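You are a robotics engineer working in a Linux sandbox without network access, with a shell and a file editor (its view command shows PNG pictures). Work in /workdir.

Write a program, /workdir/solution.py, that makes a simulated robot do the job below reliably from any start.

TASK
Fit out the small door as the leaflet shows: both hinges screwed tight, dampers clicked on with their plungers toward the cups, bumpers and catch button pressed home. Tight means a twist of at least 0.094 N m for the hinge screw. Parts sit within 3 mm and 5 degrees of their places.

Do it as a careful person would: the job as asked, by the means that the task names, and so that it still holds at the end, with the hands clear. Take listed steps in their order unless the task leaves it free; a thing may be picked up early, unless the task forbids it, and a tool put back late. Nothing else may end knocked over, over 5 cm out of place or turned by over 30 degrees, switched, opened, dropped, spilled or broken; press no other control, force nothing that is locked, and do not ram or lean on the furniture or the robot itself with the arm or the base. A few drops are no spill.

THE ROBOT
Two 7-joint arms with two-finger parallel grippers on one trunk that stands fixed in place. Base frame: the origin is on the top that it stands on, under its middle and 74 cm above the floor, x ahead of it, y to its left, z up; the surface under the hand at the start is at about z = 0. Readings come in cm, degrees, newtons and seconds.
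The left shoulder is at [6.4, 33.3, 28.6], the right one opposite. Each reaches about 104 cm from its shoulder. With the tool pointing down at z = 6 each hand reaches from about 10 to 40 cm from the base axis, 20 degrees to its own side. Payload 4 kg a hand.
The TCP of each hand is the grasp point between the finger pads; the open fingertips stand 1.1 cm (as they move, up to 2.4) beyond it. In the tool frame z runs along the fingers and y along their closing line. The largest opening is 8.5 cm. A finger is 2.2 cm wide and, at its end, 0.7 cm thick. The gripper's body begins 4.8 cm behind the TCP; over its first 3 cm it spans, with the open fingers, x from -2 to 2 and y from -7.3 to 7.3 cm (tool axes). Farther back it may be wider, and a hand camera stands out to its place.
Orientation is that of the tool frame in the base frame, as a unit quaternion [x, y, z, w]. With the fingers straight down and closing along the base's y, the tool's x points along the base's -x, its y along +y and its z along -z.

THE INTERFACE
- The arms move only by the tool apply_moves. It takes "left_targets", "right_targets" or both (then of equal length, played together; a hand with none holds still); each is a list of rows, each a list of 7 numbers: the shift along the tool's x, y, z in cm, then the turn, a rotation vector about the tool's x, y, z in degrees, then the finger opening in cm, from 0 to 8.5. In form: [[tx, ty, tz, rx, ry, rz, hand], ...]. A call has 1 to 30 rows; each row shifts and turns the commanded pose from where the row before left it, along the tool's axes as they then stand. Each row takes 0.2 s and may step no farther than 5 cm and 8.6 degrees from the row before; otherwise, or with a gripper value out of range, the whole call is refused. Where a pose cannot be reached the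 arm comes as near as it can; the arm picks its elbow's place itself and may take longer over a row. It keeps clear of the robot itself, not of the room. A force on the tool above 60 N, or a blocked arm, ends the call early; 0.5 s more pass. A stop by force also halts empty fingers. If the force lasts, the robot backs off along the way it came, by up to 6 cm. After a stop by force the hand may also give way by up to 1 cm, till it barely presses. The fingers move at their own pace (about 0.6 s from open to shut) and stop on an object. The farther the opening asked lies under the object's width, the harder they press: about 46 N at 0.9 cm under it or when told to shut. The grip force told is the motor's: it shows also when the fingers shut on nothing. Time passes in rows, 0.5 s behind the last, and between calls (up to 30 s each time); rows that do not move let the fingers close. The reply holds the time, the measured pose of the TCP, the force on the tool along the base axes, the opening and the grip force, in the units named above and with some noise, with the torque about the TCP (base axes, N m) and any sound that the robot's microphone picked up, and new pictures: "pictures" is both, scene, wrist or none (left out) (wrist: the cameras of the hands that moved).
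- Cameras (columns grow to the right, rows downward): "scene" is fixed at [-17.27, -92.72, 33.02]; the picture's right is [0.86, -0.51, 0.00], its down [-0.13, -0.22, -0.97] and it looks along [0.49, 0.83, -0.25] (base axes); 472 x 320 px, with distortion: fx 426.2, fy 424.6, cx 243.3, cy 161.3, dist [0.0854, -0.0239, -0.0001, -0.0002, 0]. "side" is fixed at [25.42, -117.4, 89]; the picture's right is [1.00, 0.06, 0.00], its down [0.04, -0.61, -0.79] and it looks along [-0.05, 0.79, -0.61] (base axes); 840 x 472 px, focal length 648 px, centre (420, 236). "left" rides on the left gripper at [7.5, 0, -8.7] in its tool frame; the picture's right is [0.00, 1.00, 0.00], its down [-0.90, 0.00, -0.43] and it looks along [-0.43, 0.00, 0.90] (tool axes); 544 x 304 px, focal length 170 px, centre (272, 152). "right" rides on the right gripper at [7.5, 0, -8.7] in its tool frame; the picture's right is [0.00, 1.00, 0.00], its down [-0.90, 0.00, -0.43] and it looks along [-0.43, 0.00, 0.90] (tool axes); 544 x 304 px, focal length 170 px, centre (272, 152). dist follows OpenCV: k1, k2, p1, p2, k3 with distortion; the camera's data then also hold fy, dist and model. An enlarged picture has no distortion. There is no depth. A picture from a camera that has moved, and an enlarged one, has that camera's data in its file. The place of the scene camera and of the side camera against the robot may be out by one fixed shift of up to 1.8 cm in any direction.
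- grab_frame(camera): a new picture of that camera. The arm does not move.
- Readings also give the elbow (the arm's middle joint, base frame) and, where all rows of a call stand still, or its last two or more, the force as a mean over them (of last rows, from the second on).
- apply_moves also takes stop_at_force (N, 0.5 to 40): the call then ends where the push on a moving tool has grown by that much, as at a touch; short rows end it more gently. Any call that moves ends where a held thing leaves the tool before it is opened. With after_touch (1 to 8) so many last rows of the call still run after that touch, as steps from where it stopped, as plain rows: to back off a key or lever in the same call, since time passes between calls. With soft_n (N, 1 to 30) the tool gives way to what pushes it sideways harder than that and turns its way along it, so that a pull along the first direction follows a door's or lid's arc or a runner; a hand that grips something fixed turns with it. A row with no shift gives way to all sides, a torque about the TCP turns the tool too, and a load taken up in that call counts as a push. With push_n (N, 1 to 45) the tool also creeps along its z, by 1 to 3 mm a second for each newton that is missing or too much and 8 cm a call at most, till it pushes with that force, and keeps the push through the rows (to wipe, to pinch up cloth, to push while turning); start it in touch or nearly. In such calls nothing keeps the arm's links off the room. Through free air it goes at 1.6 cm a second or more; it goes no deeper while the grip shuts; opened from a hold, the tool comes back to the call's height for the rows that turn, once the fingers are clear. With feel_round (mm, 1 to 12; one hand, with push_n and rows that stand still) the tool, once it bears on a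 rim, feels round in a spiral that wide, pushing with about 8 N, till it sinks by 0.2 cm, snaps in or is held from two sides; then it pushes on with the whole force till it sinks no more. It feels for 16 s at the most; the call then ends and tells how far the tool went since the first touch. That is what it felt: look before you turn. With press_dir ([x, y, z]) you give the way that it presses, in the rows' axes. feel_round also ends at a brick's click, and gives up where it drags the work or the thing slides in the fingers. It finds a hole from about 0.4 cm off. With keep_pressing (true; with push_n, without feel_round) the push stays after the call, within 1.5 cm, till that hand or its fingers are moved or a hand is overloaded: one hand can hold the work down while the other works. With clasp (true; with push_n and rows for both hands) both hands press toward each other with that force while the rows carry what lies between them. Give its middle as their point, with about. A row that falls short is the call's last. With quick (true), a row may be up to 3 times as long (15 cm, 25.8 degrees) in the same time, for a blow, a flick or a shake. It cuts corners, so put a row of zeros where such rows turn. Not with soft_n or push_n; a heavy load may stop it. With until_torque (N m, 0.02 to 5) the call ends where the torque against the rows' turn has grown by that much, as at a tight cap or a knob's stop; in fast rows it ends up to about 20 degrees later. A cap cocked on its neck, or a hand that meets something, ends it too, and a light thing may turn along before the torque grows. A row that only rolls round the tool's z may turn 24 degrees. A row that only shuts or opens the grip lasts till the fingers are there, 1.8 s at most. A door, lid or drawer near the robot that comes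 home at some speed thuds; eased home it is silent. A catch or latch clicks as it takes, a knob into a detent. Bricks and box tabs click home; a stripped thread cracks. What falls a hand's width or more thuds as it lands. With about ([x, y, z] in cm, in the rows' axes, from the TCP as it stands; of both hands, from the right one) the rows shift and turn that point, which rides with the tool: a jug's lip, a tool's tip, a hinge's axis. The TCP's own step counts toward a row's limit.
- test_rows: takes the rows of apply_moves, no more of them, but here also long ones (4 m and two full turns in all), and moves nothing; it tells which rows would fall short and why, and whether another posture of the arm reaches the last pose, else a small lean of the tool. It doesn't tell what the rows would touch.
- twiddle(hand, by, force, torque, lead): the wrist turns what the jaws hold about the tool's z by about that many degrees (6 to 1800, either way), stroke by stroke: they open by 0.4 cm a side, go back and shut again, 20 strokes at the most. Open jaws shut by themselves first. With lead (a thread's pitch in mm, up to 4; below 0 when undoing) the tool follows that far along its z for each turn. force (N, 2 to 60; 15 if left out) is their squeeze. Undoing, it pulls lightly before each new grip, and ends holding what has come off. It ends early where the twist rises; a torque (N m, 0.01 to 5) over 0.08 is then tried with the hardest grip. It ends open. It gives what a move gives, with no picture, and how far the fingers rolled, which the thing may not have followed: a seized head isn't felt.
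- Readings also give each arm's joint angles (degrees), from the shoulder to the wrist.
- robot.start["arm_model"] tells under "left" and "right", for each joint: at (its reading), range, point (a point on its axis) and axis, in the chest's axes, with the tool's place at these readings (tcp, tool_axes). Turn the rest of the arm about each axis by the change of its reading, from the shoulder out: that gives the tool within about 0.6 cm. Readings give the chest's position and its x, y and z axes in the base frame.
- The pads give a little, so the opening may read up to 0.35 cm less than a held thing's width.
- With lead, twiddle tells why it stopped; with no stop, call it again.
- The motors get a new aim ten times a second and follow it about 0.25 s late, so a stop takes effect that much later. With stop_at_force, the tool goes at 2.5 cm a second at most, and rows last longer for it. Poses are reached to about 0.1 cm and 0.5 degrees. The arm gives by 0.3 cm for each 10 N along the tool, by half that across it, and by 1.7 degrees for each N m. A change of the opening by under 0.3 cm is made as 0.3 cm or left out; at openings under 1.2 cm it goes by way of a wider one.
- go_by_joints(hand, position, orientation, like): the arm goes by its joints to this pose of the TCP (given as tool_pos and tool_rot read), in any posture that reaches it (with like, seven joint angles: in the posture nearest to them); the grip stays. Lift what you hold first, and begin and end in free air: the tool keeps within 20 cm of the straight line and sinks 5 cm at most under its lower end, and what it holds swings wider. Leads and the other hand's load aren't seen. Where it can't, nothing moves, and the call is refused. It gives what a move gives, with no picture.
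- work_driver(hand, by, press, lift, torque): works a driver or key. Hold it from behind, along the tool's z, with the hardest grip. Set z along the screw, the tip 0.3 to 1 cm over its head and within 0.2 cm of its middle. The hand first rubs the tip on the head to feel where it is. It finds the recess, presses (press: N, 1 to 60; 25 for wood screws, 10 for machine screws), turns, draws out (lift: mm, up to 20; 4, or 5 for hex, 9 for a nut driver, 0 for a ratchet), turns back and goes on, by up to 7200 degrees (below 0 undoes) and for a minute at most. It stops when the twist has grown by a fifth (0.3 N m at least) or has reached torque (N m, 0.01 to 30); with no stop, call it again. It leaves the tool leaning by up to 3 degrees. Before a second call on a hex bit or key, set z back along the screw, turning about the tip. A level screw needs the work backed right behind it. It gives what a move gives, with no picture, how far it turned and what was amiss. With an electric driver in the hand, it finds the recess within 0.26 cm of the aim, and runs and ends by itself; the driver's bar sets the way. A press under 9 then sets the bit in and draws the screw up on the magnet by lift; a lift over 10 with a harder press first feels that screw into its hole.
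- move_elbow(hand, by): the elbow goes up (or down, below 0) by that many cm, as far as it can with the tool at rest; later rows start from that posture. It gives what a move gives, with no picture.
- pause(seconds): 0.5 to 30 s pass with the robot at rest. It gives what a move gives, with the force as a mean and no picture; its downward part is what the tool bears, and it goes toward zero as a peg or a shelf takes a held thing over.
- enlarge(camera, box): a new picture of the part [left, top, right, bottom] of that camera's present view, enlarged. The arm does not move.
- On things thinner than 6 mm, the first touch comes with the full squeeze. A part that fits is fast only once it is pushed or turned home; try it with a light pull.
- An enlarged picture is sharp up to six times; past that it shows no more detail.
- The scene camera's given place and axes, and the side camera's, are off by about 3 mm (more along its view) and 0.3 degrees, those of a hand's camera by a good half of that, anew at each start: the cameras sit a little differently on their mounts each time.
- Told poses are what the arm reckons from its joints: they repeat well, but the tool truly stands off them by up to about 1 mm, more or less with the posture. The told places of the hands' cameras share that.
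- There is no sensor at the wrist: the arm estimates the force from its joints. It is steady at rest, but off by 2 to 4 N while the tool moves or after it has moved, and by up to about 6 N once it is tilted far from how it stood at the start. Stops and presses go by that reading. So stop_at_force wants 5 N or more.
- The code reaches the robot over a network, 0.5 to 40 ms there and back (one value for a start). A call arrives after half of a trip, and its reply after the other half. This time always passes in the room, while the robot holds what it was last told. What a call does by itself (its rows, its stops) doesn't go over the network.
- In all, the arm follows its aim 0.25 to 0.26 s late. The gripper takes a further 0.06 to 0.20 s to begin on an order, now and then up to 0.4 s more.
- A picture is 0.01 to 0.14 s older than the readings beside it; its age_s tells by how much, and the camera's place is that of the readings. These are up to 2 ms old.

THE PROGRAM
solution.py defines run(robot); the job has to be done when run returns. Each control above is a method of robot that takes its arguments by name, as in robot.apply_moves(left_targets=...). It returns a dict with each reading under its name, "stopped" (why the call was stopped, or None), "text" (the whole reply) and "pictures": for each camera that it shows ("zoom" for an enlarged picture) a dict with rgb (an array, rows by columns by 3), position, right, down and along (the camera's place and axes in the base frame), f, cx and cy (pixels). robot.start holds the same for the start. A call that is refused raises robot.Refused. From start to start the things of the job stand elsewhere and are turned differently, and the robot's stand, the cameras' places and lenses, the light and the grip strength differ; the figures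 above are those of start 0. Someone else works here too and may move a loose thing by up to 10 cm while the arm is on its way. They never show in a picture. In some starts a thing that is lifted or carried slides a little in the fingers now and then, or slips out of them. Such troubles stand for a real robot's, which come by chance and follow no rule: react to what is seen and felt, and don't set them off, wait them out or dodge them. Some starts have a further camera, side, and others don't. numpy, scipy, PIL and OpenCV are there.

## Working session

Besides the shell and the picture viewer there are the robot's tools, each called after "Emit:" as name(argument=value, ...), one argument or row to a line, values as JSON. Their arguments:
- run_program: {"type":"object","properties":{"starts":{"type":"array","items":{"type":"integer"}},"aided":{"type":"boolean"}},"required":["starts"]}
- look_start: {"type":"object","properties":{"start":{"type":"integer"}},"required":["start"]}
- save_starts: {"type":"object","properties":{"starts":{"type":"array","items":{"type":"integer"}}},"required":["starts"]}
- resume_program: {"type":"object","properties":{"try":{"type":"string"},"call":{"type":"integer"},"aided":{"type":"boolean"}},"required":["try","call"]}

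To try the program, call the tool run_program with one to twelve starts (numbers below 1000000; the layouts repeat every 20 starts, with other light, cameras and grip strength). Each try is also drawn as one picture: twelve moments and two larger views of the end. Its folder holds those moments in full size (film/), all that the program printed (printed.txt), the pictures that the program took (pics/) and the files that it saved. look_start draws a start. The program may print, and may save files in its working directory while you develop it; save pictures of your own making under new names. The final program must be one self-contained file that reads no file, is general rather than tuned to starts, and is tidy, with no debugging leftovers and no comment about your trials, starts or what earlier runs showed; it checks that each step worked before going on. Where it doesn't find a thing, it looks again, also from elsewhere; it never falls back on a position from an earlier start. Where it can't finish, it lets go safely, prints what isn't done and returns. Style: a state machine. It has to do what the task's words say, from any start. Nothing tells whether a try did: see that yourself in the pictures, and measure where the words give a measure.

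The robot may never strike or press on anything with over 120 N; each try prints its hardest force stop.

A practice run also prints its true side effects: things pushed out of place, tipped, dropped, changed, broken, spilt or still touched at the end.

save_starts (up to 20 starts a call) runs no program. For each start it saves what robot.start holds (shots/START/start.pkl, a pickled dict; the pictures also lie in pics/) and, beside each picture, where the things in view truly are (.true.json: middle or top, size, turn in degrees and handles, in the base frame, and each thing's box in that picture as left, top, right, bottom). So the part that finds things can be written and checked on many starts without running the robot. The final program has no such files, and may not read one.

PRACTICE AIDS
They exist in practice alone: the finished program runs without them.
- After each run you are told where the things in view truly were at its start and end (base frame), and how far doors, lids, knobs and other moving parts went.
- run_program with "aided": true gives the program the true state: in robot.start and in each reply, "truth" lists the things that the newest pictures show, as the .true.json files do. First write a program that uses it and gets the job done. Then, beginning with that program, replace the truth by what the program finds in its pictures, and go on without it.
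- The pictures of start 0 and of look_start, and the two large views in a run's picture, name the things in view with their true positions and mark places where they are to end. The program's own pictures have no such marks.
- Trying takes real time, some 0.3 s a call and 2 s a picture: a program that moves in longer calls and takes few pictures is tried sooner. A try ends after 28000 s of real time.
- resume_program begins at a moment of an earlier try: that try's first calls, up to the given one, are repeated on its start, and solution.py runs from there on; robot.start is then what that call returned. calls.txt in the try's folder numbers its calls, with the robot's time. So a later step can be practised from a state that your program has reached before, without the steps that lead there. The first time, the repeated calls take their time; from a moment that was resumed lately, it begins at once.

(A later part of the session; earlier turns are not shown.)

View /tmp/mont.png

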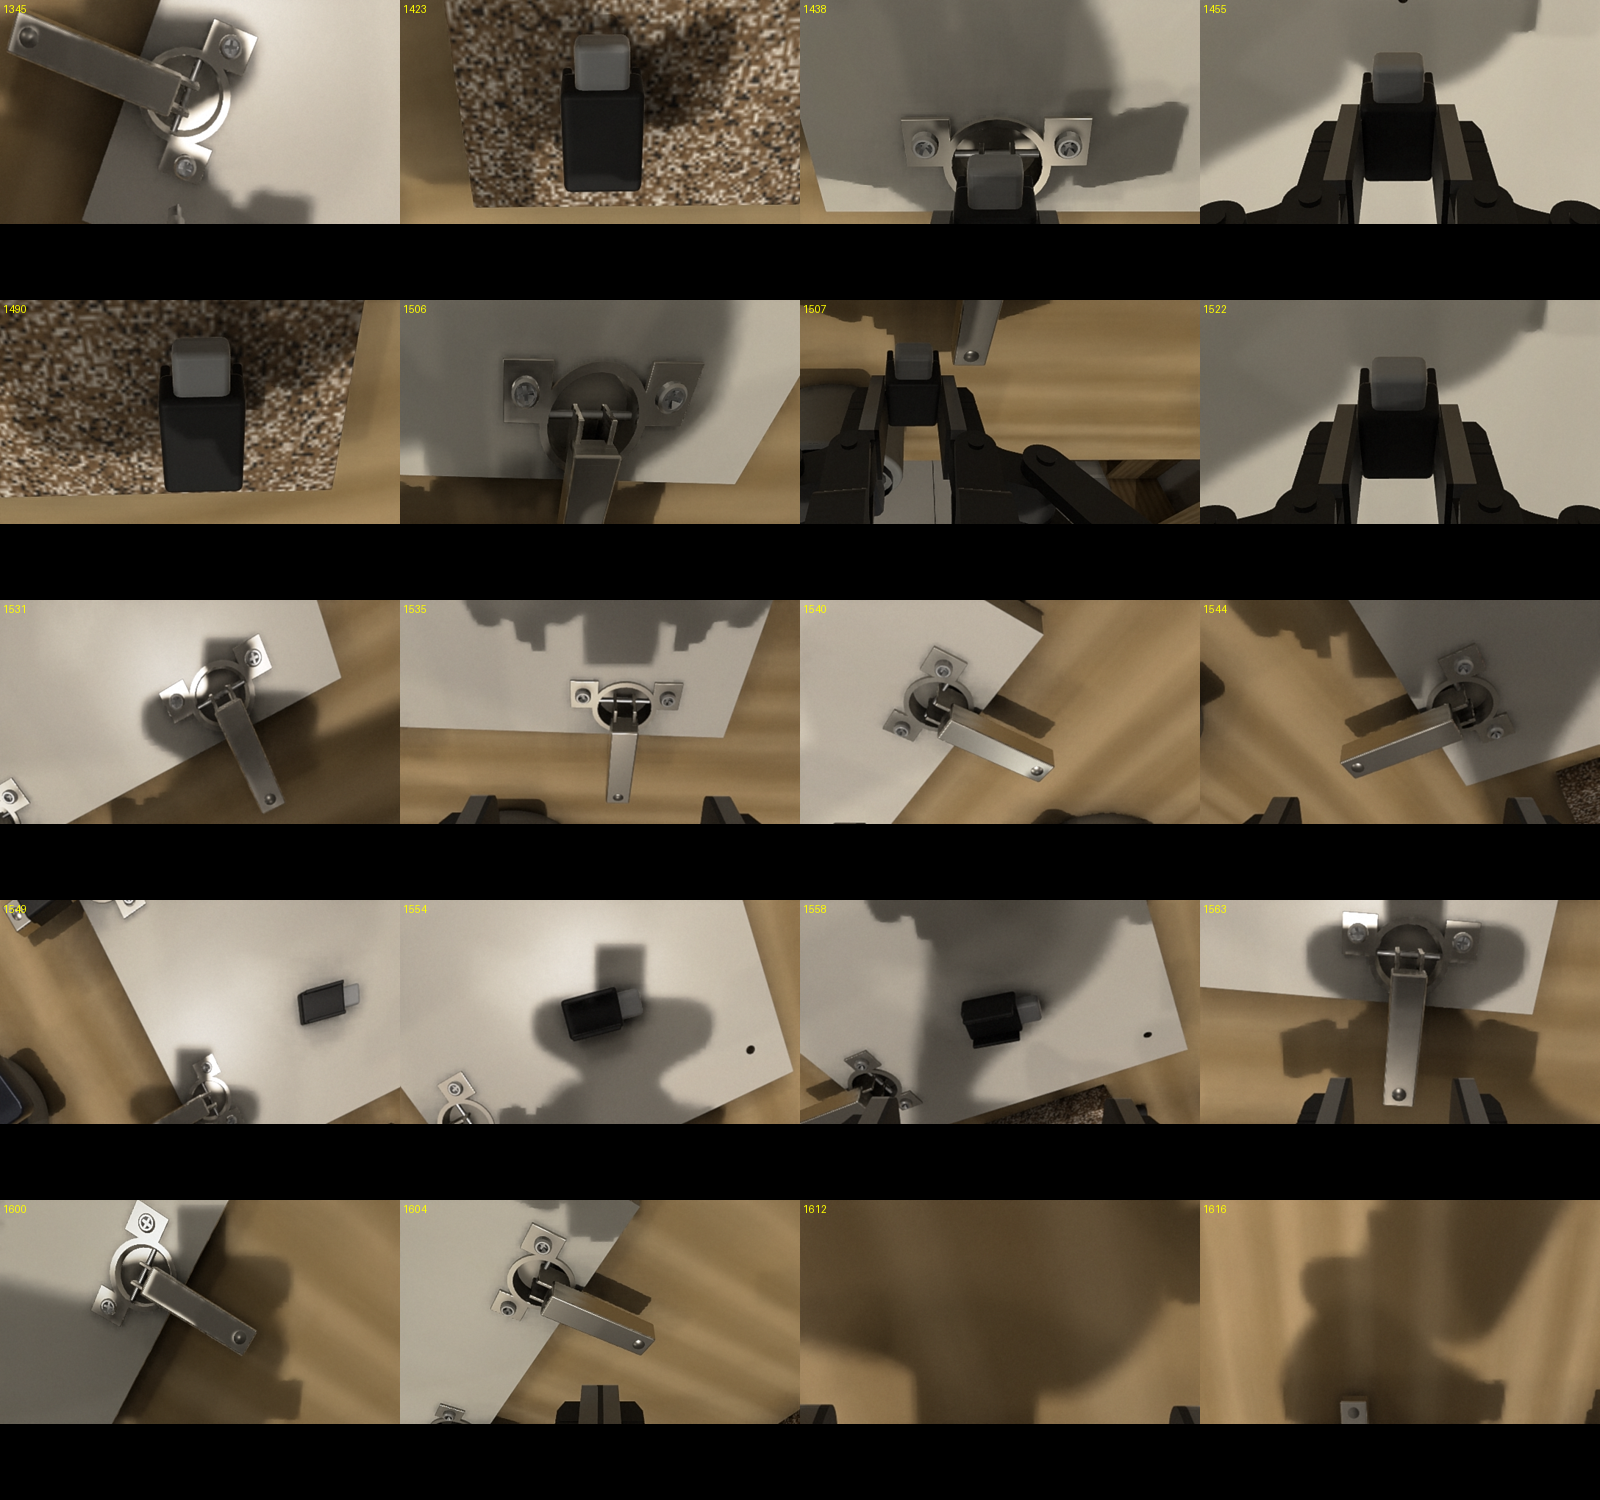

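```bash
cd /workdir; cat src/g_find.py | sed -n 1,132p; cat src/h_things.py
```

```text
# ----------------------------------------------------------------------------- finding the larger things

def speckled(view, scale):
    """Evidence of chipboard, in a view with so many pixels to a cm."""
    light = view.tones[..., 0]
    rough = np.uint8(np.clip(1000.0 * np.abs(blur(light, 0.04 * scale) - blur(light, 0.16 * scale)), 0, 255))
    return ramp(cv2.medianBlur(rough, 2 * min(int(0.35 * scale), 25) + 1), 20.0, 60.0)


def colourless(view, scale):
    """Evidence of metal, paper or grey plastic, as against wood and chipboard."""
    return ramp(cv2.morphologyEx(view.tones[..., 1], cv2.MORPH_CLOSE, disc(0.17 * scale)), 0.3, 0.1)


def green(view, scale):
    return ramp(blur(view.tones[..., 2], 0.05 * scale), 0.15, 0.4)


def orange(view, scale):
    tones = blur(view.tones, 0.05 * scale)
    return np.minimum(ramp(tones[..., 1], 0.8, 1.2), ramp(tones[..., 2], 0.32, 0.16))


def yellow(view, scale):
    tones = blur(view.tones, 0.03 * scale)
    glint = view.rgb[..., :2].min(2) > 238.0
    return np.minimum(ramp(tones[..., 1] + 0.5 * glint, 0.5, 0.9), ramp(tones[..., 2], 0.08, 0.22))


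def beech(view, scale):
    """Evidence of the block's wood, which is a shade redder than the table's."""
    _, warm, greenness = cv2.split(blur(view.tones, 0.1 * scale))
    shade, wooden = greenness - 0.15 * warm, np.abs(warm - 0.5) < 0.2
    return ramp(shade - np.median(shade[wooden]), -0.005, -0.025) * wooden


def search(view, evidence, solid, poses, reach, step, band, known=()):
    """Matches a shape at some poses within a reach of the first one, leaving known bodies out."""
    plan = Plan(view, poses[0].pos[2], poses[0].pos, reach, step)
    free = ~view.cover([block for body in known for block in body.blocks], 2)
    smooth = blur(evidence * free, 0.4 * step * view.scale(poses[0].pos))
    return match(plan, plan.lay(smooth) * plan.seen, solid, poses, band)


def all_round(place, step, whole=360, rot=np.eye(3)):
    return [Pose(place, rot_z(yaw) @ rot) for yaw in range(0, whole, step)]


def find_board(view, solid, centre, reach, known):
    place = np.r_[centre[:2], BOARD_TOP]
    evidence = speckled(view, view.scale(place))
    score, pose = search(view, evidence, solid, all_round(place, 4, 180), reach, 0.3, 1.2, known)[0]
    if score < 0.4 * np.prod(np.ptp(solid.corners[:, :2], axis=0)):
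        return None
    return fit(solid, slide(pose), (0.5, 0.5, 3.0), [Sight(view, evidence, known, 0.3)])[0]


def find_leaflet(view, centre, reach, known):
    place = np.r_[centre[:2], 0.0]
    evidence = colourless(view, view.scale(place))
    poses = [Pose(place, rot_z(yaw) @ rot_y(LEAFLET_LEAN)) for yaw in range(-30, 31, 2)]
    score, pose = search(view, evidence, LEAFLET, poses, reach, 0.5, 2.0, known)[0]
    return pose if score > 500.0 else None


def find_driver(view, solid, top, colour, centre, reach):
    """A screwdriver that stands upright, known by its colour."""
    place = np.r_[centre[:2], top]
    evidence = colour(view, view.scale(place))
    score, pose = search(view, evidence, solid, all_round(place, 6, 90), reach, 0.2, 0.6)[0]
    return pose if score > 0.4 * np.ptp(solid.corners[:, 0]) ** 2 else None


def fit_driver(view, guess):
    """The electric screwdriver's pose from the white cross on its top, and how well its handle fits there."""
    scale = view.scale(guess.pos)
    evidence = green(view, scale)
    _, labels, stats, centres = cv2.connectedComponentsWithStats(np.uint8(evidence < 0.0))
    crosses = [view.on_plane(centre, DRIVER_TOP) for (*_, width, tall, area), centre in zip(stats, centres)
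               if 0.25 < area / scale ** 2 < 0.8 and 0.6 < width / scale < 1.5 and 0.6 < tall / scale < 1.5]
    sights = [Sight(view, evidence)]
    fits = [(cross, *fit(DRIVER, slide(Pose(cross, guess.rot)), (0.15, 0.15, 10.0), sights)) for cross in crosses]
    return max([(guess, 0.0)] + [(Pose(cross, pose.rot), score) for cross, pose, score in fits], key=lambda entry: entry[1])


def find_bit(view, guess):
    """The tip of the screwdriver in the hand, in the tool frame, or None. The bit shows beyond the green handle's end."""
    view = view.of_load()
    plan = Plan(view, guess[2], guess - (1.0, 0.0, 0.0), (3.5, 4.5), 0.02)
    rows, columns = np.nonzero(blur(plan.lay(green(view, view.scale(guess))), 2.0) > 0.3)
    if len(rows) < 500:
        return None
    end = columns.max()
    middle = np.mean(np.percentile(rows[columns > end - 15], (1, 99)))
    light = blur(plan.lay(view.tones[..., 0]), 1.2)
    sides, front = np.zeros((2, 61, 121), np.float32)
    sides[[13, 47], 4:42], sides[[16, 44], 48:60], front[22:39, [44, 65]] = 1.0, 1.0, 1.0
    fits = sum(cv2.filter2D(np.tanh(np.abs(np.gradient(light, axis=axis)) / 0.015), -1, pattern / pattern.sum())
               for axis, pattern in enumerate((sides, front)))
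    row, column = np.indices(fits.shape)
    fits -= ((row - middle) / 25.0) ** 2 + ((column - end - 78.0) / 40.0) ** 2
    _, score, _, best = cv2.minMaxLoc(fits)
    return plan.point(*best) if score > 0.6 else None


def find_block(views, driver, hand_driver):
    """The block that the two screwdrivers stand in."""
    place = np.r_[(driver.pos + hand_driver.pos)[:2] / 2, BLOCK_TOP]
    guess = Pose(place, rot_z(heading(driver.pos - hand_driver.pos) + 90.0))
    known = [Body(DRIVER, driver), Body(HAND_DRIVER, hand_driver)]
    sights = [Sight(view, beech(view, view.scale(place)), known, 0.5) for view in views]
    return fit(BLOCK, slide(guess), (0.6, 0.8, 7.0), sights)[0]


def fit_seated_hinge(view, seat, known):
    """The seat of a hinge in the door, and how clearly it shows. Until it
    is screwed down, it may turn in its cup and its arm sags a little."""
    def settle(guess, spread):
        def place(x):
            return slide(guess)(x) @ Pose(CUP, rot_y(1.5 + x[3])) @ Pose(-CUP)

        pose, _ = fit(HINGE, place, spread, sights)
        return Pose(np.r_[pose.pos[:2], seat.pos[2]], rot_z(pose.yaw)), clarity(HINGE, pose, sights)

    sights = [Sight(view, None, [*known, Body(DOOR, seat.raised(-FLANGE - 0.03))])]
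    found = [settle(seat.nudged(turned=(0.0, 0.0, yaw)), (0.6, 0.6, 3.0, 2.0)) for yaw in range(-6, 7, 3)]
    found += [settle(pose, (0.25, 0.25, 2.0, 2.0)) for pose in [seat] + [pose for pose, _ in found]]
    return max(found, key=lambda entry: entry[1])




# ----------------------------------------------------------------------------- the things to be handled

FIT, PASS, MOVE = range(3)      # a grasp serves to fit a thing, to pass it to the other hand, or only to move it

PITCHES = (0, -10, 10, -20, 20, -30, 30, -40, 40, -50, 50)
OFFSETS = (0.0, -0.45, 0.45, -0.85, 0.85)


class Grasp:
    """A way to hold a thing: the tool's pose in the thing's frame and the width between the pads.
    A point of the thing lies between the pads, x off their middle and depth behind their tips."""

    def __init__(self, rot, point, x, depth, width, slack):
        self.tool = Pose(point - rot @ [x, 0.0, fingertip(width) - depth], rot)
        self.point, self.width, self.opening = np.array(point, float), width, round(width + slack, 2)
        self.use, self.cost, self.failures = FIT, 0.6 * abs(x), 0

    @property
    def tips(self):
        return self.tool.at(corners(span(PAD), (0.0,), (fingertip(self.width),)))

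    def serving(self, use, cost=0.0):
        self.use, self.cost = use, self.cost + cost
        return self


class Loose(Body):
    """A thing that rests on a ground of some height. The hand looks at it from its standoff
    before it takes it, knows it where it fits with its likeness, and frees it by its lift.
    Its play tells how far it may shift and turn between the pads."""

    standoff, likeness, lift = 3.0, 0.45, 2.5

    def __init__(self, name, solid, pose, ground):
        super().__init__(solid, pose)
        self.name, self.whole, self.ground = name, solid, ground

    @property
    def middle(self):
        return self.pose.at(self.solid.middles[0])

    def awkward_grasps(self):
        return ()

    def to_put_down(self, grasp):
        """A copy of it in the posture in which it is to be put down from a grasp."""
        return copy(self)


class Large(Loose):
    """A hinge or a damper, which may lie askew. It is sought within its reach, where its least area shows.
    Each of its handles is a point, the axis along which the fingers close on it, and the width there."""

    def __init__(self, pose, room):
        super().__init__(type(self).__name__.lower(), self.shape, pose, 0.0)
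        self.ground = ground_at(self.middle, room.grounds)

    @classmethod
    def lying(cls, ground, *rots):
        return [Pose((ground - (cls.shape.corners @ rot[2]).min()) * UP, rot) for rot in rots]

    @staticmethod
    def sight(sight, point):
        return sight

    @staticmethod
    def right_way_round(pose, views, hiders):
        return pose

    def fit(self, sights, spread):
        """Moves it to where some pictures show it, and tells how clearly they do."""
        guess, middle = self.pose, self.solid.corners.mean(0)

        def place(x):
            rot = rot_z(x[3]) @ guess.rot @ rot_y(x[4]) @ rot_x(x[5])
            return Pose(guess.at(middle) + x[:3] - rot @ middle, rot)

        self.pose, _ = fit(self.solid, place, spread, sights, 0.01)
        return clarity(self.solid, self.pose, sights)

    def refit(self, view, room):
        point = np.r_[self.middle[:2], self.ground]
        return self.fit([self.sight(sight_of(view, point, room, self), point)], (0.5, 0.5, 0.1, 4.0, 1.0, 1.0))

    def awkward_grasps(self):
        """Shallow grasps by any handle, with the fingers hardly opened, for a thing in a tight corner."""
        for (point, axis, width), side in product(self.handles, (-1, 1)):
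            across = side * self.pose.rot[:, axis]
            tilt = self.pose.rot.T @ from_vector(swing(level(heading(across)), across))
            for pitch, roll, depth, slack in product(PITCHES[:9], (0, -12, 12), (-0.1, 0.3), (0.6, 1.2)):
                if abs(across[2]) < 0.7:
                    rot = tilt @ aim(heading(across) - 90.0, pitch) @ rot_x(roll)
                    cost = 3.0 + 0.1 * (abs(roll) + width) - depth - slack
                    yield Grasp(rot, point, 0.0, depth, width, slack).serving(MOVE, cost)


class Hinge(Large):
    shape, reach, least_area, likeness, askew = HINGE, 9.0, 5.0, 0.25, 1.0
    play = 0.7, 0.1, 0.01, 1.0, 8.0, 1.0
    handles = [((along, 0.0, 0.87), 1, 1.5) for along in (3.0, 4.2, 5.4, 6.8)] + [((0.0, 0.0, -0.6), 1, 6.22)]

    @classmethod
    def rests(cls, ground):
        sunk = [Pose((ground + 0.2) * UP, rot_y(3.0))] * (ground > 0.0)
        return cls.lying(ground, rot_y(-4.0), rot_y(16.0)) + sunk

    def grasps(self):
        for yaw, pitch, along, x in product((0, 180), PITCHES[:9], (3.6, 4.6), (0.0, 0.5)):
            yield Grasp(aim(yaw, pitch), (along, 0.0, 0.95), x * np.sign(pitch), 0.6, 1.5, 1.8).serving(FIT, along - 3.6)


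class Damper(Large):
    shape, reach, least_area, likeness, askew = DAMPER, 5.0, 1.0, 0.25, 0.1
    play = 0.6, 0.1, 0.01, 1.0, 8.0, 1.0
    handles = [((along, 0.0, -0.6), 1, 2.2) for along in (-1.4, 0.0, 1.4)]
    handles += [((0.6, 0.0, -0.6), 0, 4.4), ((0.0, 0.0, -1.0), 2, 2.0), ((2.9, 0.0, -0.6), 1, 1.32), ((2.9, 0.0, -0.6), 2, 0.74)]

    @staticmethod
    def sight(sight, point):
        return Sight(sight.view, black(sight.view, point), sight.hiders)

    @staticmethod
    def right_way_round(pose, views, hiders):
        """The pose, or the one turned end for end, whichever has the plunger where the views show it."""
        def shown(guess):
            return clarity(PLUNGER, guess, [Sight(view, None, [*hiders, Body(DAMPER, guess)]) for view in views])

        return max(pose, pose @ Pose(np.zeros(3), rot_z(180.0)), key=shown)

    @classmethod
    def rests(cls, ground):
        on_rail = [Pose((RAIL_TOP + 1.3) * UP)] * (ground == BOARD_TOP)
        return cls.lying(ground, *(rot_x(roll) for roll in (0, 90, 180, 270))) + on_rail

    def grasps(self):
        """The grasps across its sides and, where it has fallen over, across its ends."""
        for yaw, pitch in product((0, 180), PITCHES[:9]):
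            yield self.offered(yaw, pitch)
        for yaw, roll in product((90, -90), range(90, 271, 15)):
            yield Grasp(rot_x(roll) @ aim(yaw), (0.6, 0.0, -0.6), 0.0, 0.4, 4.4, 1.2).serving(PASS)

    def offered(self, yaw, pitch):
        """A grasp from above."""
        return Grasp(aim(yaw, pitch), (0.0, 0.0, -0.5), 0.01 * pitch, 0.45, 2.2, 1.2)


class Driver(Loose):
    """The electric screwdriver. It is held so that its bar does not hide the bit from the camera."""

    standoff, lift = 4.0, 9.5

    def __init__(self, pose):
        super().__init__("screwdriver", DRIVER_ZONE, pose, 0.0)
        self.whole = DRIVER_IN_HAND

    def grasps(self):
        for yaw in (90.0, -90.0):
            yield Grasp(aim(yaw), (0.0, 0.0, -2.3), 0.0, fingertip(4.2), 4.2, 2.0)

    def refit(self, view, room):
        self.pose, score = fit_driver(view, self.pose)
        return score


class Part(Loose):
    """A screw, bumper or button, tilted so far from upright. Of one that stands in a hole, only the cap shows."""

    standoff, lift = 0.0, 2.0
    play = 0.5, 0.08, 0.01, 7.0, 10.0, 0.1

    def __init__(self, peg, pose, tilt, ground):
        in_hole = not tilt and pose.pos[2] - ground < peg.tip - 0.2
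        super().__init__(peg.name, peg.cap if in_hole else peg.solid, pose, ground)
        self.peg, self.whole, self.tilt = peg, peg.solid, tilt

    def fit(self, sight, reach, angle):
        """Moves it to where a picture shows it, and tells how well it fits there."""
        self.pose, score = fit(self.solid, slide(self.pose), (reach, reach, angle if self.tilt % 180 else 0.1), [sight])
        return score

    def refit(self, view, room):
        sight = sight_of(view, np.r_[self.pose.pos[:2], self.ground], room, self)
        share = sight.share(self.solid, self.pose)
        return HIDDEN + (self.fit(sight, 0.45, 12.0) - HIDDEN) / share if share > 0.2 else self.likeness

    def grasps(self):
        """The grasps across its head or its stem."""
        peg, inward, lies = self.peg, self.pose.rot.T, self.tilt % 180
        along = heading(self.pose.rot[:, 2]) if lies else self.pose.yaw
        for yaw, pitch, x in product(range(0, 360, 180 if lies else 20), PITCHES + (-60,), OFFSETS):
            rot = inward @ aim(along + yaw, pitch)
            head = Grasp(rot, (0.0, 0.0, 0.0), x, 0.36 if lies and peg is BUTTON else 0.25, 2.0 * peg.radius, 0.9)
            upright = rot[2, 2] < -0.7 and head.tips[:, 2].min() + peg.tip > 0.7
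            stem_hidden = 0.07 * max(0.0, -pitch)
            yield head.serving(FIT, 2.0 * (1.0 + rot[2, 2]) + stem_hidden) if upright else head.serving(MOVE)
            stem = Grasp(rot, (0.0, 0.0, 0.28 - peg.tip), x, 0.28, STEM, 1.0)
            if self.tilt == 180.0 and stem.tips[:, 2].max() < -peg.head / 2 - 0.22:
                yield stem.serving(PASS, 0.06 * max(0.0, 30.0 - abs(pitch)))
        if 75.0 < self.tilt < 100.0:
            point = np.array([0.0, 0.0, 0.3 - peg.tip])
            depth = min(0.4, self.pose.at(point)[2] - self.ground - 0.03)
            for yaw, side in ((0.0, -1.0), (180.0, 1.0)):
                x = side * (PAD - (0.42 if peg is SCREW else 0.3))
                yield Grasp(inward @ aim(along + yaw), point, x, depth, STEM, 1.0).serving(PASS, -0.5 * side)

    def awkward_grasps(self):
        """Grasps from any side, on whatever comes between the pads, for a part in a tight corner."""
        if self.tilt == 180.0:
            for yaw, pitch, x, bite in product(range(0, 360, 10), range(-30, 31, 5), (-0.85, 0.0, 0.85), (0.28, 0.19)):
                if 2.0 * bite + self.peg.radius * np.tan(np.radians(abs(pitch))) < self.peg.tip - self.peg.head / 2:
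                    stem = Grasp(self.pose.rot.T @ aim(yaw, pitch), (0.0, 0.0, bite - self.peg.tip), x, bite, STEM, 1.0)
                    yield stem.serving(MOVE, 3.0 - 5.0 * bite)
        points = self.pose.at(self.solid.points)
        middle = self.pose.pos if self.tilt % 180 == 0 else points.mean(0)
        for yaw, pitch, roll in product(range(0, 360, 15), PITCHES + (-5, 5, -15, 15), (0, -8, 8)):
            rot = aim(yaw, pitch) @ rot_x(roll)
            local = (points - middle) @ rot
            reach = np.ptp(local[:, 1]) / 2 + 0.4 + PAD_THICKNESS
            for x in OFFSETS + (-1.15, 1.15):
                lowest = middle[2] - x * rot[2, 0] - PAD * abs(rot[2, 0]) - reach * abs(rot[2, 1])
                depth = (self.ground + 0.06 - lowest) / rot[2, 2]
                inside = np.minimum(PAD - np.abs(local[:, 0] + x), depth - local[:, 2])
                held, near = local[inside > 0.17], local[inside > -0.1]
                if len(held) > 8 and np.ptp(held[:, 1]) > max(0.45, np.ptp(near[:, 1]) - 0.2):
                    ends = [held[side * held[:, 1] > (side * held[:, 1]).max() - 0.05].mean(0) for side in (-1, 1)]
                    skew = np.linalg.norm(swing(ends[1] - ends[0], (0.0, 1.0, 0.0)))
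                    point, width = middle + rot[:, 1] * (ends[0][1] + ends[1][1]) / 2, np.ptp(held[:, 1])
                    grasp = Grasp(self.pose.rot.T @ rot, self.pose.local(point), x, depth, width, 0.7 + -width % 0.25)
                    yield grasp.serving(MOVE, 2.0 + 0.1 * (abs(roll) + skew) + 12.0 * max(0.0, 0.45 - len(held) / len(points)))

    def to_put_down(self, grasp):
        """Where the fingers allow, a bumper that rests on its tip is laid level, so that its stem can be taken."""
        flat = rot_y(self.tilt - 90.0)
        if self.peg is BUMPER and 0.0 < self.tilt < 90.0 and (grasp.tips @ (self.pose.rot @ flat)[2]).min() > -BUMPER.radius:
            return Part(BUMPER, self.pose @ Pose(np.zeros(3), flat), 90.0, self.ground)
        return copy(self)

    def offered(self, yaw, pitch):
        """A grasp from above that leaves the stem to the other hand."""
        depth = self.peg.tip - 0.9 - 0.005 * abs(pitch)
        return Grasp(aim(yaw, pitch), (0.0, 0.0, 0.0), 0.75 * np.sign(pitch), depth, 2.0 * self.peg.radius, 0.8)
```

```bash
cd /workdir; cat src/k_handle.py | sed -n 1,200p; cat src/f_fit.py; ls runs/059_start4003/pics | grep "^15[3-6]"; cat runs/059_start4003/pics/1563_zoom.json
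```

```text
# ----------------------------------------------------------------------------- handling things

class Handler(Finder):
    """Picks things up, passes them from hand to hand and puts them down."""

    def __init__(self, robot):
        super().__init__(robot)
        self.in_vain = []       # the hands and tool poses of the tries that came to nothing

    def seatings(self, hand, grasp, seats, ground):
        """The tool poses (each with a cost) that bring a thing in a grasp to one of some seats, best first."""
        poses = [seat @ grasp.tool for seat in seats]
        spares = hand.access(poses, grasp.opening, ground)
        options = [(2.0 * max(0.0, 0.8 - spare) + hand.view_cost(hover(pose), seat.pos[None] + 0.3 * UP)
                    + 0.02 * hand.effort(hand.goal, pose), pose)
                   for seat, pose, spare in zip(seats, poses, spares) if spare > 0.1]
        return sorted(options, key=lambda option: option[0])

    def offers(self, taker, thing, grasp, seats):
        """The most upright grasps by which a hand can take a thing over from a grasp and bring it to one of some seats."""
        for pitches in ((0,), (-15, 15), (-30, 30)):
            offers = [thing.offered(heading(side * grasp.tool.rot[:, 1]), pitch) for side in (-1, 1) for pitch in pitches]
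            if offers := [offer for offer in offers if self.seatings(taker, offer, seats, DOOR_TOP)]:
                break
        return offers

    def doubt(self, hand, pose):
        """The cost of a tool pose for the tries near it that came to nothing."""
        return sum(1.0 + 4.0 * (who is hand and hand.effort(tried, pose) < 3.0)
                   for who, tried in self.in_vain if np.linalg.norm(tried.pos - pose.pos) < 2.5)

    def rated(self, thing, grasps):
        """The grasps that a hand can take (cost, hand, grasp), best first."""
        grasps = [grasp for grasp in grasps if thing.pose.at(grasp.tips)[:, 2].min() > thing.ground + 0.02]
        options, marks = [], thing.pose.at(0.8 * thing.solid.middles)
        for hand, opening in product(self.hands, {grasp.opening for grasp in grasps}):
            some = [grasp for grasp in grasps if grasp.opening == opening]
            poses = [thing.pose @ grasp.tool for grasp in some]
            for grasp, pose, spare in zip(some, poses, hand.access(poses, opening, thing.ground, [thing])):
                if spare > TOUCHING:
                    cost = 5.0 * grasp.use + grasp.cost + 16.0 * max(0.0, 0.3 - spare) + 0.5 * max(0.0, 1.5 - spare)
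                    cost += 0.03 * np.linalg.norm(lean_and_yaw(pose.rot)[0]) + 0.02 * np.linalg.norm(pose.pos - hand.kin.shoulder)
                    cost += hand.view_cost(hover(pose), marks) + 0.2 * max(0.0, -hand.side * pose.pos[1] - 22.0)
                    options.append((cost + self.doubt(hand, pose), hand, grasp))
        return sorted(options, key=lambda option: option[0])

    def ways_to_take(self, thing, seats):
        """Yields the ways (cost, hand, grasp) that bring a thing nearer to one of some seats, best first."""
        def useful(hand, grasp):
            if grasp.use == PASS:
                return self.offers(hand.other, thing, grasp, seats)
            return grasp.use == MOVE or self.seatings(hand, grasp, seats, DOOR_TOP)

        def sift(options):
            return ((cost, hand, grasp) for cost, hand, grasp in sorted(options, key=lambda way: way[0])
                    if useful(hand, grasp) and hand.allowed([thing.pose @ grasp.tool, hover(thing.pose @ grasp.tool)]))

        options = self.rated(thing, thing.grasps())
        yield from sift(way for way in options if way[0] < 16.0)
        yield from sift([way for way in options if way[0] >= 16.0] + self.rated(thing, thing.awkward_grasps()))
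        yield from sift((cost + 20.0, hand, grasp.serving(MOVE)) for cost, hand, grasp in options)

    def pick(self, hand, thing, grasp):
        """Takes a thing up."""
        self.in_vain.append((hand, thing.pose @ grasp.tool))
        self.use(hand).grip(grasp.opening)
        hand.go(hover(thing.pose @ grasp.tool).raised(thing.standoff))
        if thing.refit(hand.look(thing.pose.at(thing.solid.corners), 0.9), self.room) < thing.likeness:
            raise Lost(thing, thing.middle, "is not where it was")
        self.come_down(hand, thing, grasp)
        width = hand.grip(0.0)
        if not max(0.2, grasp.width - 0.7) < width < grasp.width + 0.6:
            hand.grip(grasp.opening)
            raise Lost(thing, thing.middle, "did not come between the fingers")
        if isinstance(thing, Part) and abs(width - grasp.width) > 0.2:
            grasp.use, grasp.width = MOVE, width
        off_centre = hand.pose.local(thing.pose.at(grasp.point))[1]
        grasp.tool = thing.pose.inverse() @ hand.pose.shifted(off_centre * hand.goal.rot[:, 1])
        hand.held, hand.grasp = thing, grasp
        self.room.forget(thing)
        hand.line(hand.goal.raised(thing.lift), 0.3 * thing.lift, stop_at_force=25.0)
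        hand.check_load()
        self.in_vain.pop()

    def come_down(self, hand, thing, grasp):
        """Brings the open fingers round a thing. Next to a wall they come down
        a little away from it, and where they must nearly touch the ground they feel for it."""
        pose = thing.pose @ grasp.tool
        shifts = [np.zeros(3)] + [0.45 * unit(np.cross(UP, side * pose.rot[:, 1])) for side in (-1, 1)]
        shifts += [side * 0.15 * unit(pose.rot[:, 1] * (1, 1, 0)) for side in (-1, 1)]
        spares = hand.access([pose.shifted(shift) for shift in shifts], grasp.opening, thing.ground, [thing])
        aside = pose.shifted(shifts[np.argmax(spares) if 0.0 < np.max(spares) - 0.1 > spares[0] < 0.4 else 0])
        low = thing.pose.at(grasp.tips)[:, 2].min() - thing.ground < 0.15
        if thing.standoff:
            hand.move(hover(aside), 1.0)
        hand.move(aside.raised(1.0))
        hand.move(aside.raised(0.5), 0.25)
        short = hand.feel(aside, 0.3 if low else 0.0, firm=0.26)
        if short is not None and short > 0.3:
            raise Failed(f"the fingers can't get down to the {thing.name}")
        hand.line(Pose(np.r_[pose.pos[:2], hand.goal.pos[2]], pose.rot), 0.12, stop_at_force=7.0)

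    def escapes(self, thing, lengths):
        """The straight shifts of some lengths that would bring a thing more into the open, best first."""
        others = boxes_of(self.room.bodies([thing, *self.room.up_to(thing.ground)]))

        def beside(shift):
            return gaps(boxes_of([Body(thing.solid, thing.pose.shifted(shift))]), others, 2.0).min()

        def openness(shift):
            probes = thing.middle + shift + np.vstack([ring(0.0, 0.0, 0.0, 1.8, 12)[0], 3.0 * UP, 8.0 * UP])
            free = gaps(limbs(probes, probes + 0.1, 0.1), others, 6.0)
            return beside(shift) + 3.0 * np.clip(free[:-2], 0.0, 1.0).mean() + np.minimum(free[-2:], (4.0, 6.0)).sum()

        least, now = min(beside(0.0), 0.0) - 0.15, openness(0.0)
        edges = [body.pose.yaw + quarter for body in self.room.grounds + self.room.named("block")
                 for quarter in range(0, 360, 90)]
        shifts = [length * level(way) for way in [*edges, *range(0, 360, 15)] for length in lengths]
        shifts = [shift for shift in shifts if all(beside(share * shift) > least for share in np.linspace(0.1, 1.0, 8))
                  and ground_at(thing.middle + shift + 2.0 * unit(shift), self.room.grounds) >= thing.ground]
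        shifts = [shift for shift in shifts if openness(shift) > now + 0.7]
        return sorted(shifts, key=lambda shift: 1.8 * np.linalg.norm(shift) / max(lengths) - openness(shift))

    @staticmethod
    def pushes(thing, way):
        """Yields the tool poses (cost, pose) from which the shut fingertips would push a thing along a way."""
        points, side = thing.pose.at(thing.solid.points), np.cross(UP, way)
        leans = [np.zeros(3)] + [angle * level(toward) for angle in (10.0, 20.0, 30.0, 45.0) for toward in range(0, 360, 45)]
        for quarter, lean, aside in product(range(0, 360, 90), leans, (0.0, -0.5, 0.5, -1.0, 1.0)):
            rot = rot_z(heading(way)) @ from_vector(lean) @ aim(quarter)
            tips = SHUT_TIPS @ rot.T
            pos = ((points @ way).min() - 0.4 - (tips @ way).max()) * way + (thing.ground + 0.12 - tips[:, 2].min()) * UP
            start = Pose(pos + ((points.mean(0) - tips.mean(0)) @ side + aside) * side, rot)
            ahead = start.shifted(1.6 * way).local(points) - (0.0, 0.0, 1.0)
            if np.all(np.abs(ahead) < SHUT_TIPS.max(0) - (0.1, 0.1, 1.1), axis=1).mean() > 0.08:
                yield 0.03 * np.linalg.norm(lean) + abs(aside), start

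    def nudges(self, thing):
        """Yields the ways (hand, tool pose, shift) to push a thing more into the open, the best shift first."""
        for shift in self.escapes(thing, (2.5, 4.0, 6.0)):
            pushes, options = list(self.pushes(thing, unit(shift))), []
            for hand in self.hands:
                spares = hand.access([start for _, start in pushes], 0.0, thing.ground)
                options += [(cost + 8.0 * max(0.0, 0.5 - spare) + self.doubt(hand, start), hand, start)
                            for (cost, start), spare in zip(pushes, spares) if spare > 0.0]
            for cost, hand, start in sorted(options, key=lambda option: option[0])[:60]:
                path = [start.shifted(share * shift) for share in np.linspace(0.0, 1.0, 6)]
                if (cost < 9.0 and hand.access(path, 0.0, thing.ground, [thing]).min() > 0.0
                        and hand.allowed(path + [hover(start)])):
                    yield hand, start, shift

    def nudge(self, thing, hand, start, shift):
        """Pushes a thing along the ground with the shut fingertips."""
        self.in_vain.append((hand, start))
        self.use(hand).grip(0.0)
        hand.go(hover(start))
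        hand.move(start.raised(1.0))
        if (hand.feel(start, 0.0) or 0.0) > 0.3:
            raise Failed(f"the fingers can't get down behind the {thing.name}")
        self.room.forget(thing)
        hand.line(hand.goal.shifted(shift), 0.3, stop_at_force=8.0)
        hand.line(hand.goal.shifted(-0.3 * unit(shift)).raised(0.1))
        hand.line(hover(hand.goal), 0.5, stop_at_force=12.0)

    def let_go(self, hand):
        """Opens the fingers and takes the hand up."""
        lift = hand.held.lift
        hand.grip(hand.grasp.opening)
        hand.held = hand.grasp = None
        hand.move(hand.goal.raised(lift))

    def set_down(self, hand, seats):
        """Puts the load down on the door's free middle, turned so that it can be taken better."""
        thing, door = hand.held.to_put_down(hand.grasp), self.things["door"].pose
        height = thing.pose.pos[2] - thing.pose.at(thing.whole.corners)[:, 2].min()
        spots = [door.at((x, y, height)) for x, y in [(0.0, -2.0), *product((-7.0, 0.0, 7.0), (1.0, 4.0))]]
        spots = [spot for spot in spots if all(np.linalg.norm(spot - other.pose.pos) > 5.0 for other in self.room.loose)]
        rests = [Pose(spot, rot_z(yaw) @ thing.pose.rot) for spot in spots for yaw in range(0, 360, 30)]
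        for drop in (0.0, 0.2, 0.4, 0.7):       # what the fingers need to open above the door
            if options := self.seatings(hand, hand.grasp, [rest.raised(drop) for rest in rests], DOOR_TOP):
                break
        options.sort(key=lambda option: option[0] + 0.1 * np.linalg.norm(option[1].pos[:2] - (33.0, 0.0)))

        def laid(pose):
            twin = copy(thing)
            twin.pose, twin.ground = pose @ hand.grasp.tool.inverse(), DOOR_TOP
            return twin

        def helps(pose):
            return next(self.ways_to_take(laid(pose), seats), (99.0,))[0] < 10.0

        poses = [pose.raised(-drop) for _, pose in options[:24]]
        for pose in chain(filter(helps, poses), poses):
            if hand.travel(pose.raised(thing.lift - 0.6)):
                hand.check_load()
                hand.feel(pose, 1.0, step=0.2)
                hand.line(hand.goal.raised(drop))
                thing = laid(pose)


# ----------------------------------------------------------------------------- fitting shapes to pictures

def ramp(values, low, high):
    """-1 at low and beyond, 1 at high and beyond."""
    return np.clip((2.0 * values - low - high) / (high - low), -1.0, 1.0).astype(np.float32)


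def blur(image, sigma):
    return cv2.GaussianBlur(image, (0, 0), max(sigma, 0.3))


def match(plan, evidence, solid, poses, band=0.0):
    """Slides a shape's outline over a plan of evidence (1: thing, -1: no thing, 0: unknown), for
    each of some poses. Gives (evidence inside less that in a band round it, in cm2, pose), best first."""
    found = []
    for pose in poses:
        inside = np.float32(plan.cover(Body(solid, pose).blocks))
        pattern = 2.0 * inside - cv2.dilate(inside, disc(band / plan.step)) if band else inside
        left, top, width, tall = cv2.boundingRect(np.uint8(pattern != 0))
        if width:
            scores = cv2.filter2D(evidence, -1, pattern[top:top + tall, left:left + width],
                                  borderType=cv2.BORDER_CONSTANT)
            _, score, _, (column, row) = cv2.minMaxLoc(scores)
            shift = plan.step * np.array([column - width // 2 - left, row - tall // 2 - top, 0.0])
            found.append((score * plan.step ** 2, pose.shifted(shift)))
    return sorted(found, key=lambda entry: -entry[0])


HIDDEN = 0.25             # what a hidden edge counts in a fit


class Sight:
    """A view for a fit: what is evidence of the thing in it, and which bodies may hide the thing."""

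    def __init__(self, view, evidence=None, hiders=(), edge_weight=1.0):
        self.view, self.hiders, self.edge_weight = view, [*view.hand, *hiders], edge_weight
        self.faint = 0.04 if evidence is None else 0.1      # the contrast at which an edge counts half
        self.layers = np.dstack([view.tones[..., :2], view.tones[..., 0] * 0.0 if evidence is None else evidence])

    def probe(self, solid, pose, reach, pitch):
        """The shape's edge points, the directions across them, and how much the
        picture looks like an edge when each is shifted across, by pitch after pitch up to reach."""
        view, eye = self.view, self.view.camera.pos
        points, tangents, across, side = solid.edges(pose.local(eye))
        world, outward = pose.at(points), across @ pose.rot.T
        pixels = view.pixels(world)
        seen = np.all((pixels > 2) & (pixels < np.array(view.rgb.shape[1::-1]) - 3), axis=1)
        for body in self.hiders:
            for offset in (-0.05, 0.05):
                seen &= ~body.hides(eye, world + offset * outward)
        shifts = pitch * np.arange(-int(reach / pitch) - 1, int(reach / pitch) + 2)
        table = np.full((len(points), len(shifts)), HIDDEN, np.float32)
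        if not seen.any():
            return points, outward, table
        world, pixels = world[seen], pixels[seen]
        normal = (view.pixels(world + 0.01 * outward[seen]) - pixels) / 0.01
        along = (view.pixels(world + 0.01 * tangents[seen] @ pose.rot.T) - pixels) / 0.01
        lines = pixels[:, None] + normal[:, None] * shifts[:, None]
        profiles = sum(cv2.remap(self.layers, np.float32(lines + s * solid.step * along[:, None]), None,
                                 cv2.INTER_LINEAR, borderMode=cv2.BORDER_REPLICATE) for s in (-0.4, -0.13, 0.13, 0.4)) / 4
        sigma = max(0.9 / view.scale(world[0]), 0.018) / pitch
        slopes = 2.5 * sigma * ndimage.gaussian_filter1d(profiles[..., :2], sigma, axis=1, order=1)
        strength = slopes[..., 0] ** 2 + slopes[..., 1] ** 2
        peak = ndimage.maximum_filter1d(strength, 2 * int(2.5 * sigma) + 1, axis=1)
        edge = (strength / (peak + 1e-9)) ** 2 * strength / (strength + self.faint ** 2)
        wide = max(sigma, 0.05 / pitch, 0.2 * reach / pitch)
        step = -1.25 * wide * ndimage.gaussian_filter1d(profiles[..., 2], wide, axis=1, order=1)
        table[seen] = self.edge_weight * edge + side[seen, None] * step
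        return points, outward, table

    def share(self, solid, pose):
        """How much of a shape's edges is not hidden."""
        return np.mean(np.ptp(self.probe(solid, pose, 0.1, 0.02)[2], axis=1) > 0)


def fit(solid, place, spread, sights, pull=0.0):
    """The pose place(x) at which a shape's edges lie best on those in the pictures, and how well they do.
    Each x is sought within its spread round 0, to which it is drawn by pull."""
    spread, chance = np.array(spread, float), np.random.default_rng(0)
    x, score = np.zeros(len(spread)), 0.0
    for share in (1.0, 0.4, 0.2, 0.08):
        pose = place(x)
        moved = [place(x + 0.01 * share * spread * one) for one in np.eye(len(x))]
        sweep = np.sqrt(sum(np.max(np.sum((m.at(solid.corners) - pose.at(solid.corners)) ** 2, 1)) for m in moved)) / 0.01
        pitch = max(0.7 / max(sight.view.scale(pose.pos) for sight in sights), 0.012, sweep / 70)
        reach = sweep + 8 * pitch
        points, outward, table = (np.vstack(column) for column in
                                  zip(*(sight.probe(solid, pose, reach, pitch) for sight in sights)))
        if np.count_nonzero(np.ptp(table, axis=1)) < 8:
            return pose, 0.0
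        gains = np.array([np.sum((m.at(points) - pose.at(points)) * outward, 1) for m in moved]) / (0.01 * pitch)
        middle, rows = table.shape[1] // 2, table.shape[1] * np.arange(len(points))
        best, width = np.zeros(len(x)), np.full(len(x), 0.55)
        for count in (150 * len(x), 200, 150, 100):
            smooth = ndimage.gaussian_filter1d(table, max(0.5, 0.12 * np.median(np.abs(gains.T) @ width)), axis=1).ravel()
            trials = np.clip(best + width * chance.standard_normal((count, len(x))), -1.0, 1.0)
            trials[0] = best
            where = np.clip(trials @ gains + middle, 0, 2 * middle - 1.001)
            index, part = where.astype(int) + rows, where % 1.0
            scores = np.mean(smooth[index] * (1 - part) + smooth[index + 1] * part, axis=1)
            order = np.argsort(pull * np.sum((x / spread + share * trials) ** 2, 1) - scores)
            best, width, score = trials[order[:3]].mean(0), 0.3 * width + 0.5 * trials[order[:12]].std(0), scores[order[0]]
        x = x + share * spread * best
    return place(x), float(score)


CLEAR, FAINT = 0.26, 0.09      # the clarity from which on a large and a small shape are taken to be there


def clarity(solid, pose, sights):
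    """How much more the pictures look like edges at a shape's visible edges than beside them."""
    table = np.vstack([sight.probe(solid, pose, 0.35, 0.015)[2] for sight in sights])
    table = ndimage.maximum_filter1d(table[np.ptp(table, axis=1) > 0], 5, axis=1)
    return float(table[:, table.shape[1] // 2].mean() - table.mean()) if len(table) > 15 else 0.0


def slide(pose):
    """Poses shifted by x[0], x[1] and turned by x[2] on the level."""
    return lambda x: pose.nudged((x[0], x[1], 0.0), (0.0, 0.0, x[2]))


def standing_out(view, body):
    """Evidence of a thing that is seen against a plain background."""
    scale = view.scale(body.pose.pos)
    around = view.cover(body.blocks, 0.6 * scale) & ~view.cover(body.blocks, 0.3 * scale) & view.unhidden
    tones = blur(view.tones[..., :2], 0.012 * scale)
    unlike = np.linalg.norm(tones - np.median(tones[around] if around.any() else tones[0], axis=0), axis=2)
    return ramp(cv2.morphologyEx(unlike, cv2.MORPH_CLOSE, disc(0.03 * scale)), 0.04, 0.14)


def fit_held(solid, grasp, view, spread, touch):
    """The tool's pose in the frame of a thing that it holds against a plain background, and how well that fits the view.
    The thing may have shifted and turned between the pads. Touch is a tool pose at which its lowest point is at height 0."""
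    hold = grasp.tool.inverse()
    pivot = hold.at(grasp.point)

    def place(x):
        rot = from_vector(x[3:])
        pose = Pose(pivot + x[:3] + rot @ (hold.pos - pivot), rot @ hold.rot)
        return pose.shifted(-(touch @ pose).at(solid.corners)[:, 2].min() * UP @ touch.rot)

    view = view.of_load()
    sights, pitches = [Sight(view, standing_out(view, Body(solid, hold)))], (0.0, -9.0, 9.0, -22.0, 22.0)
    fits = [fit(solid, lambda x, by=pitch: place(x + (0, 0, 0, 0, by, 0)), spread, sights, 0.01) for pitch in pitches]
    pose, _ = max(fits, key=lambda entry: entry[1] + clarity(solid, entry[0], sights)
                  - 0.003 * np.linalg.norm(to_vector(entry[0].rot @ hold.rot.T)))
    return pose.inverse(), clarity(solid, pose, sights)
1531_zoom.json
1531_zoom.png
1535_zoom.json
1535_zoom.png
1540_zoom.json
1540_zoom.png
1544_zoom.json
1544_zoom.png
1549_zoom.json
1549_zoom.png
1550_zoom.json
1550_zoom.png
1554_zoom.json
1554_zoom.png
1558_zoom.json
1558_zoom.png
1563_zoom.json
1563_zoom.png
{"position": [20.64, -8.02, 20.2], "right": [0.0473, -0.9987, 0.0158], "down": [-0.9323, -0.0384, 0.3595], "along": [-0.3585, -0.0317, -0.933], "f": 520.7, "cx": 272.2, "cy": 191.6, "age_s": 0.08}
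```

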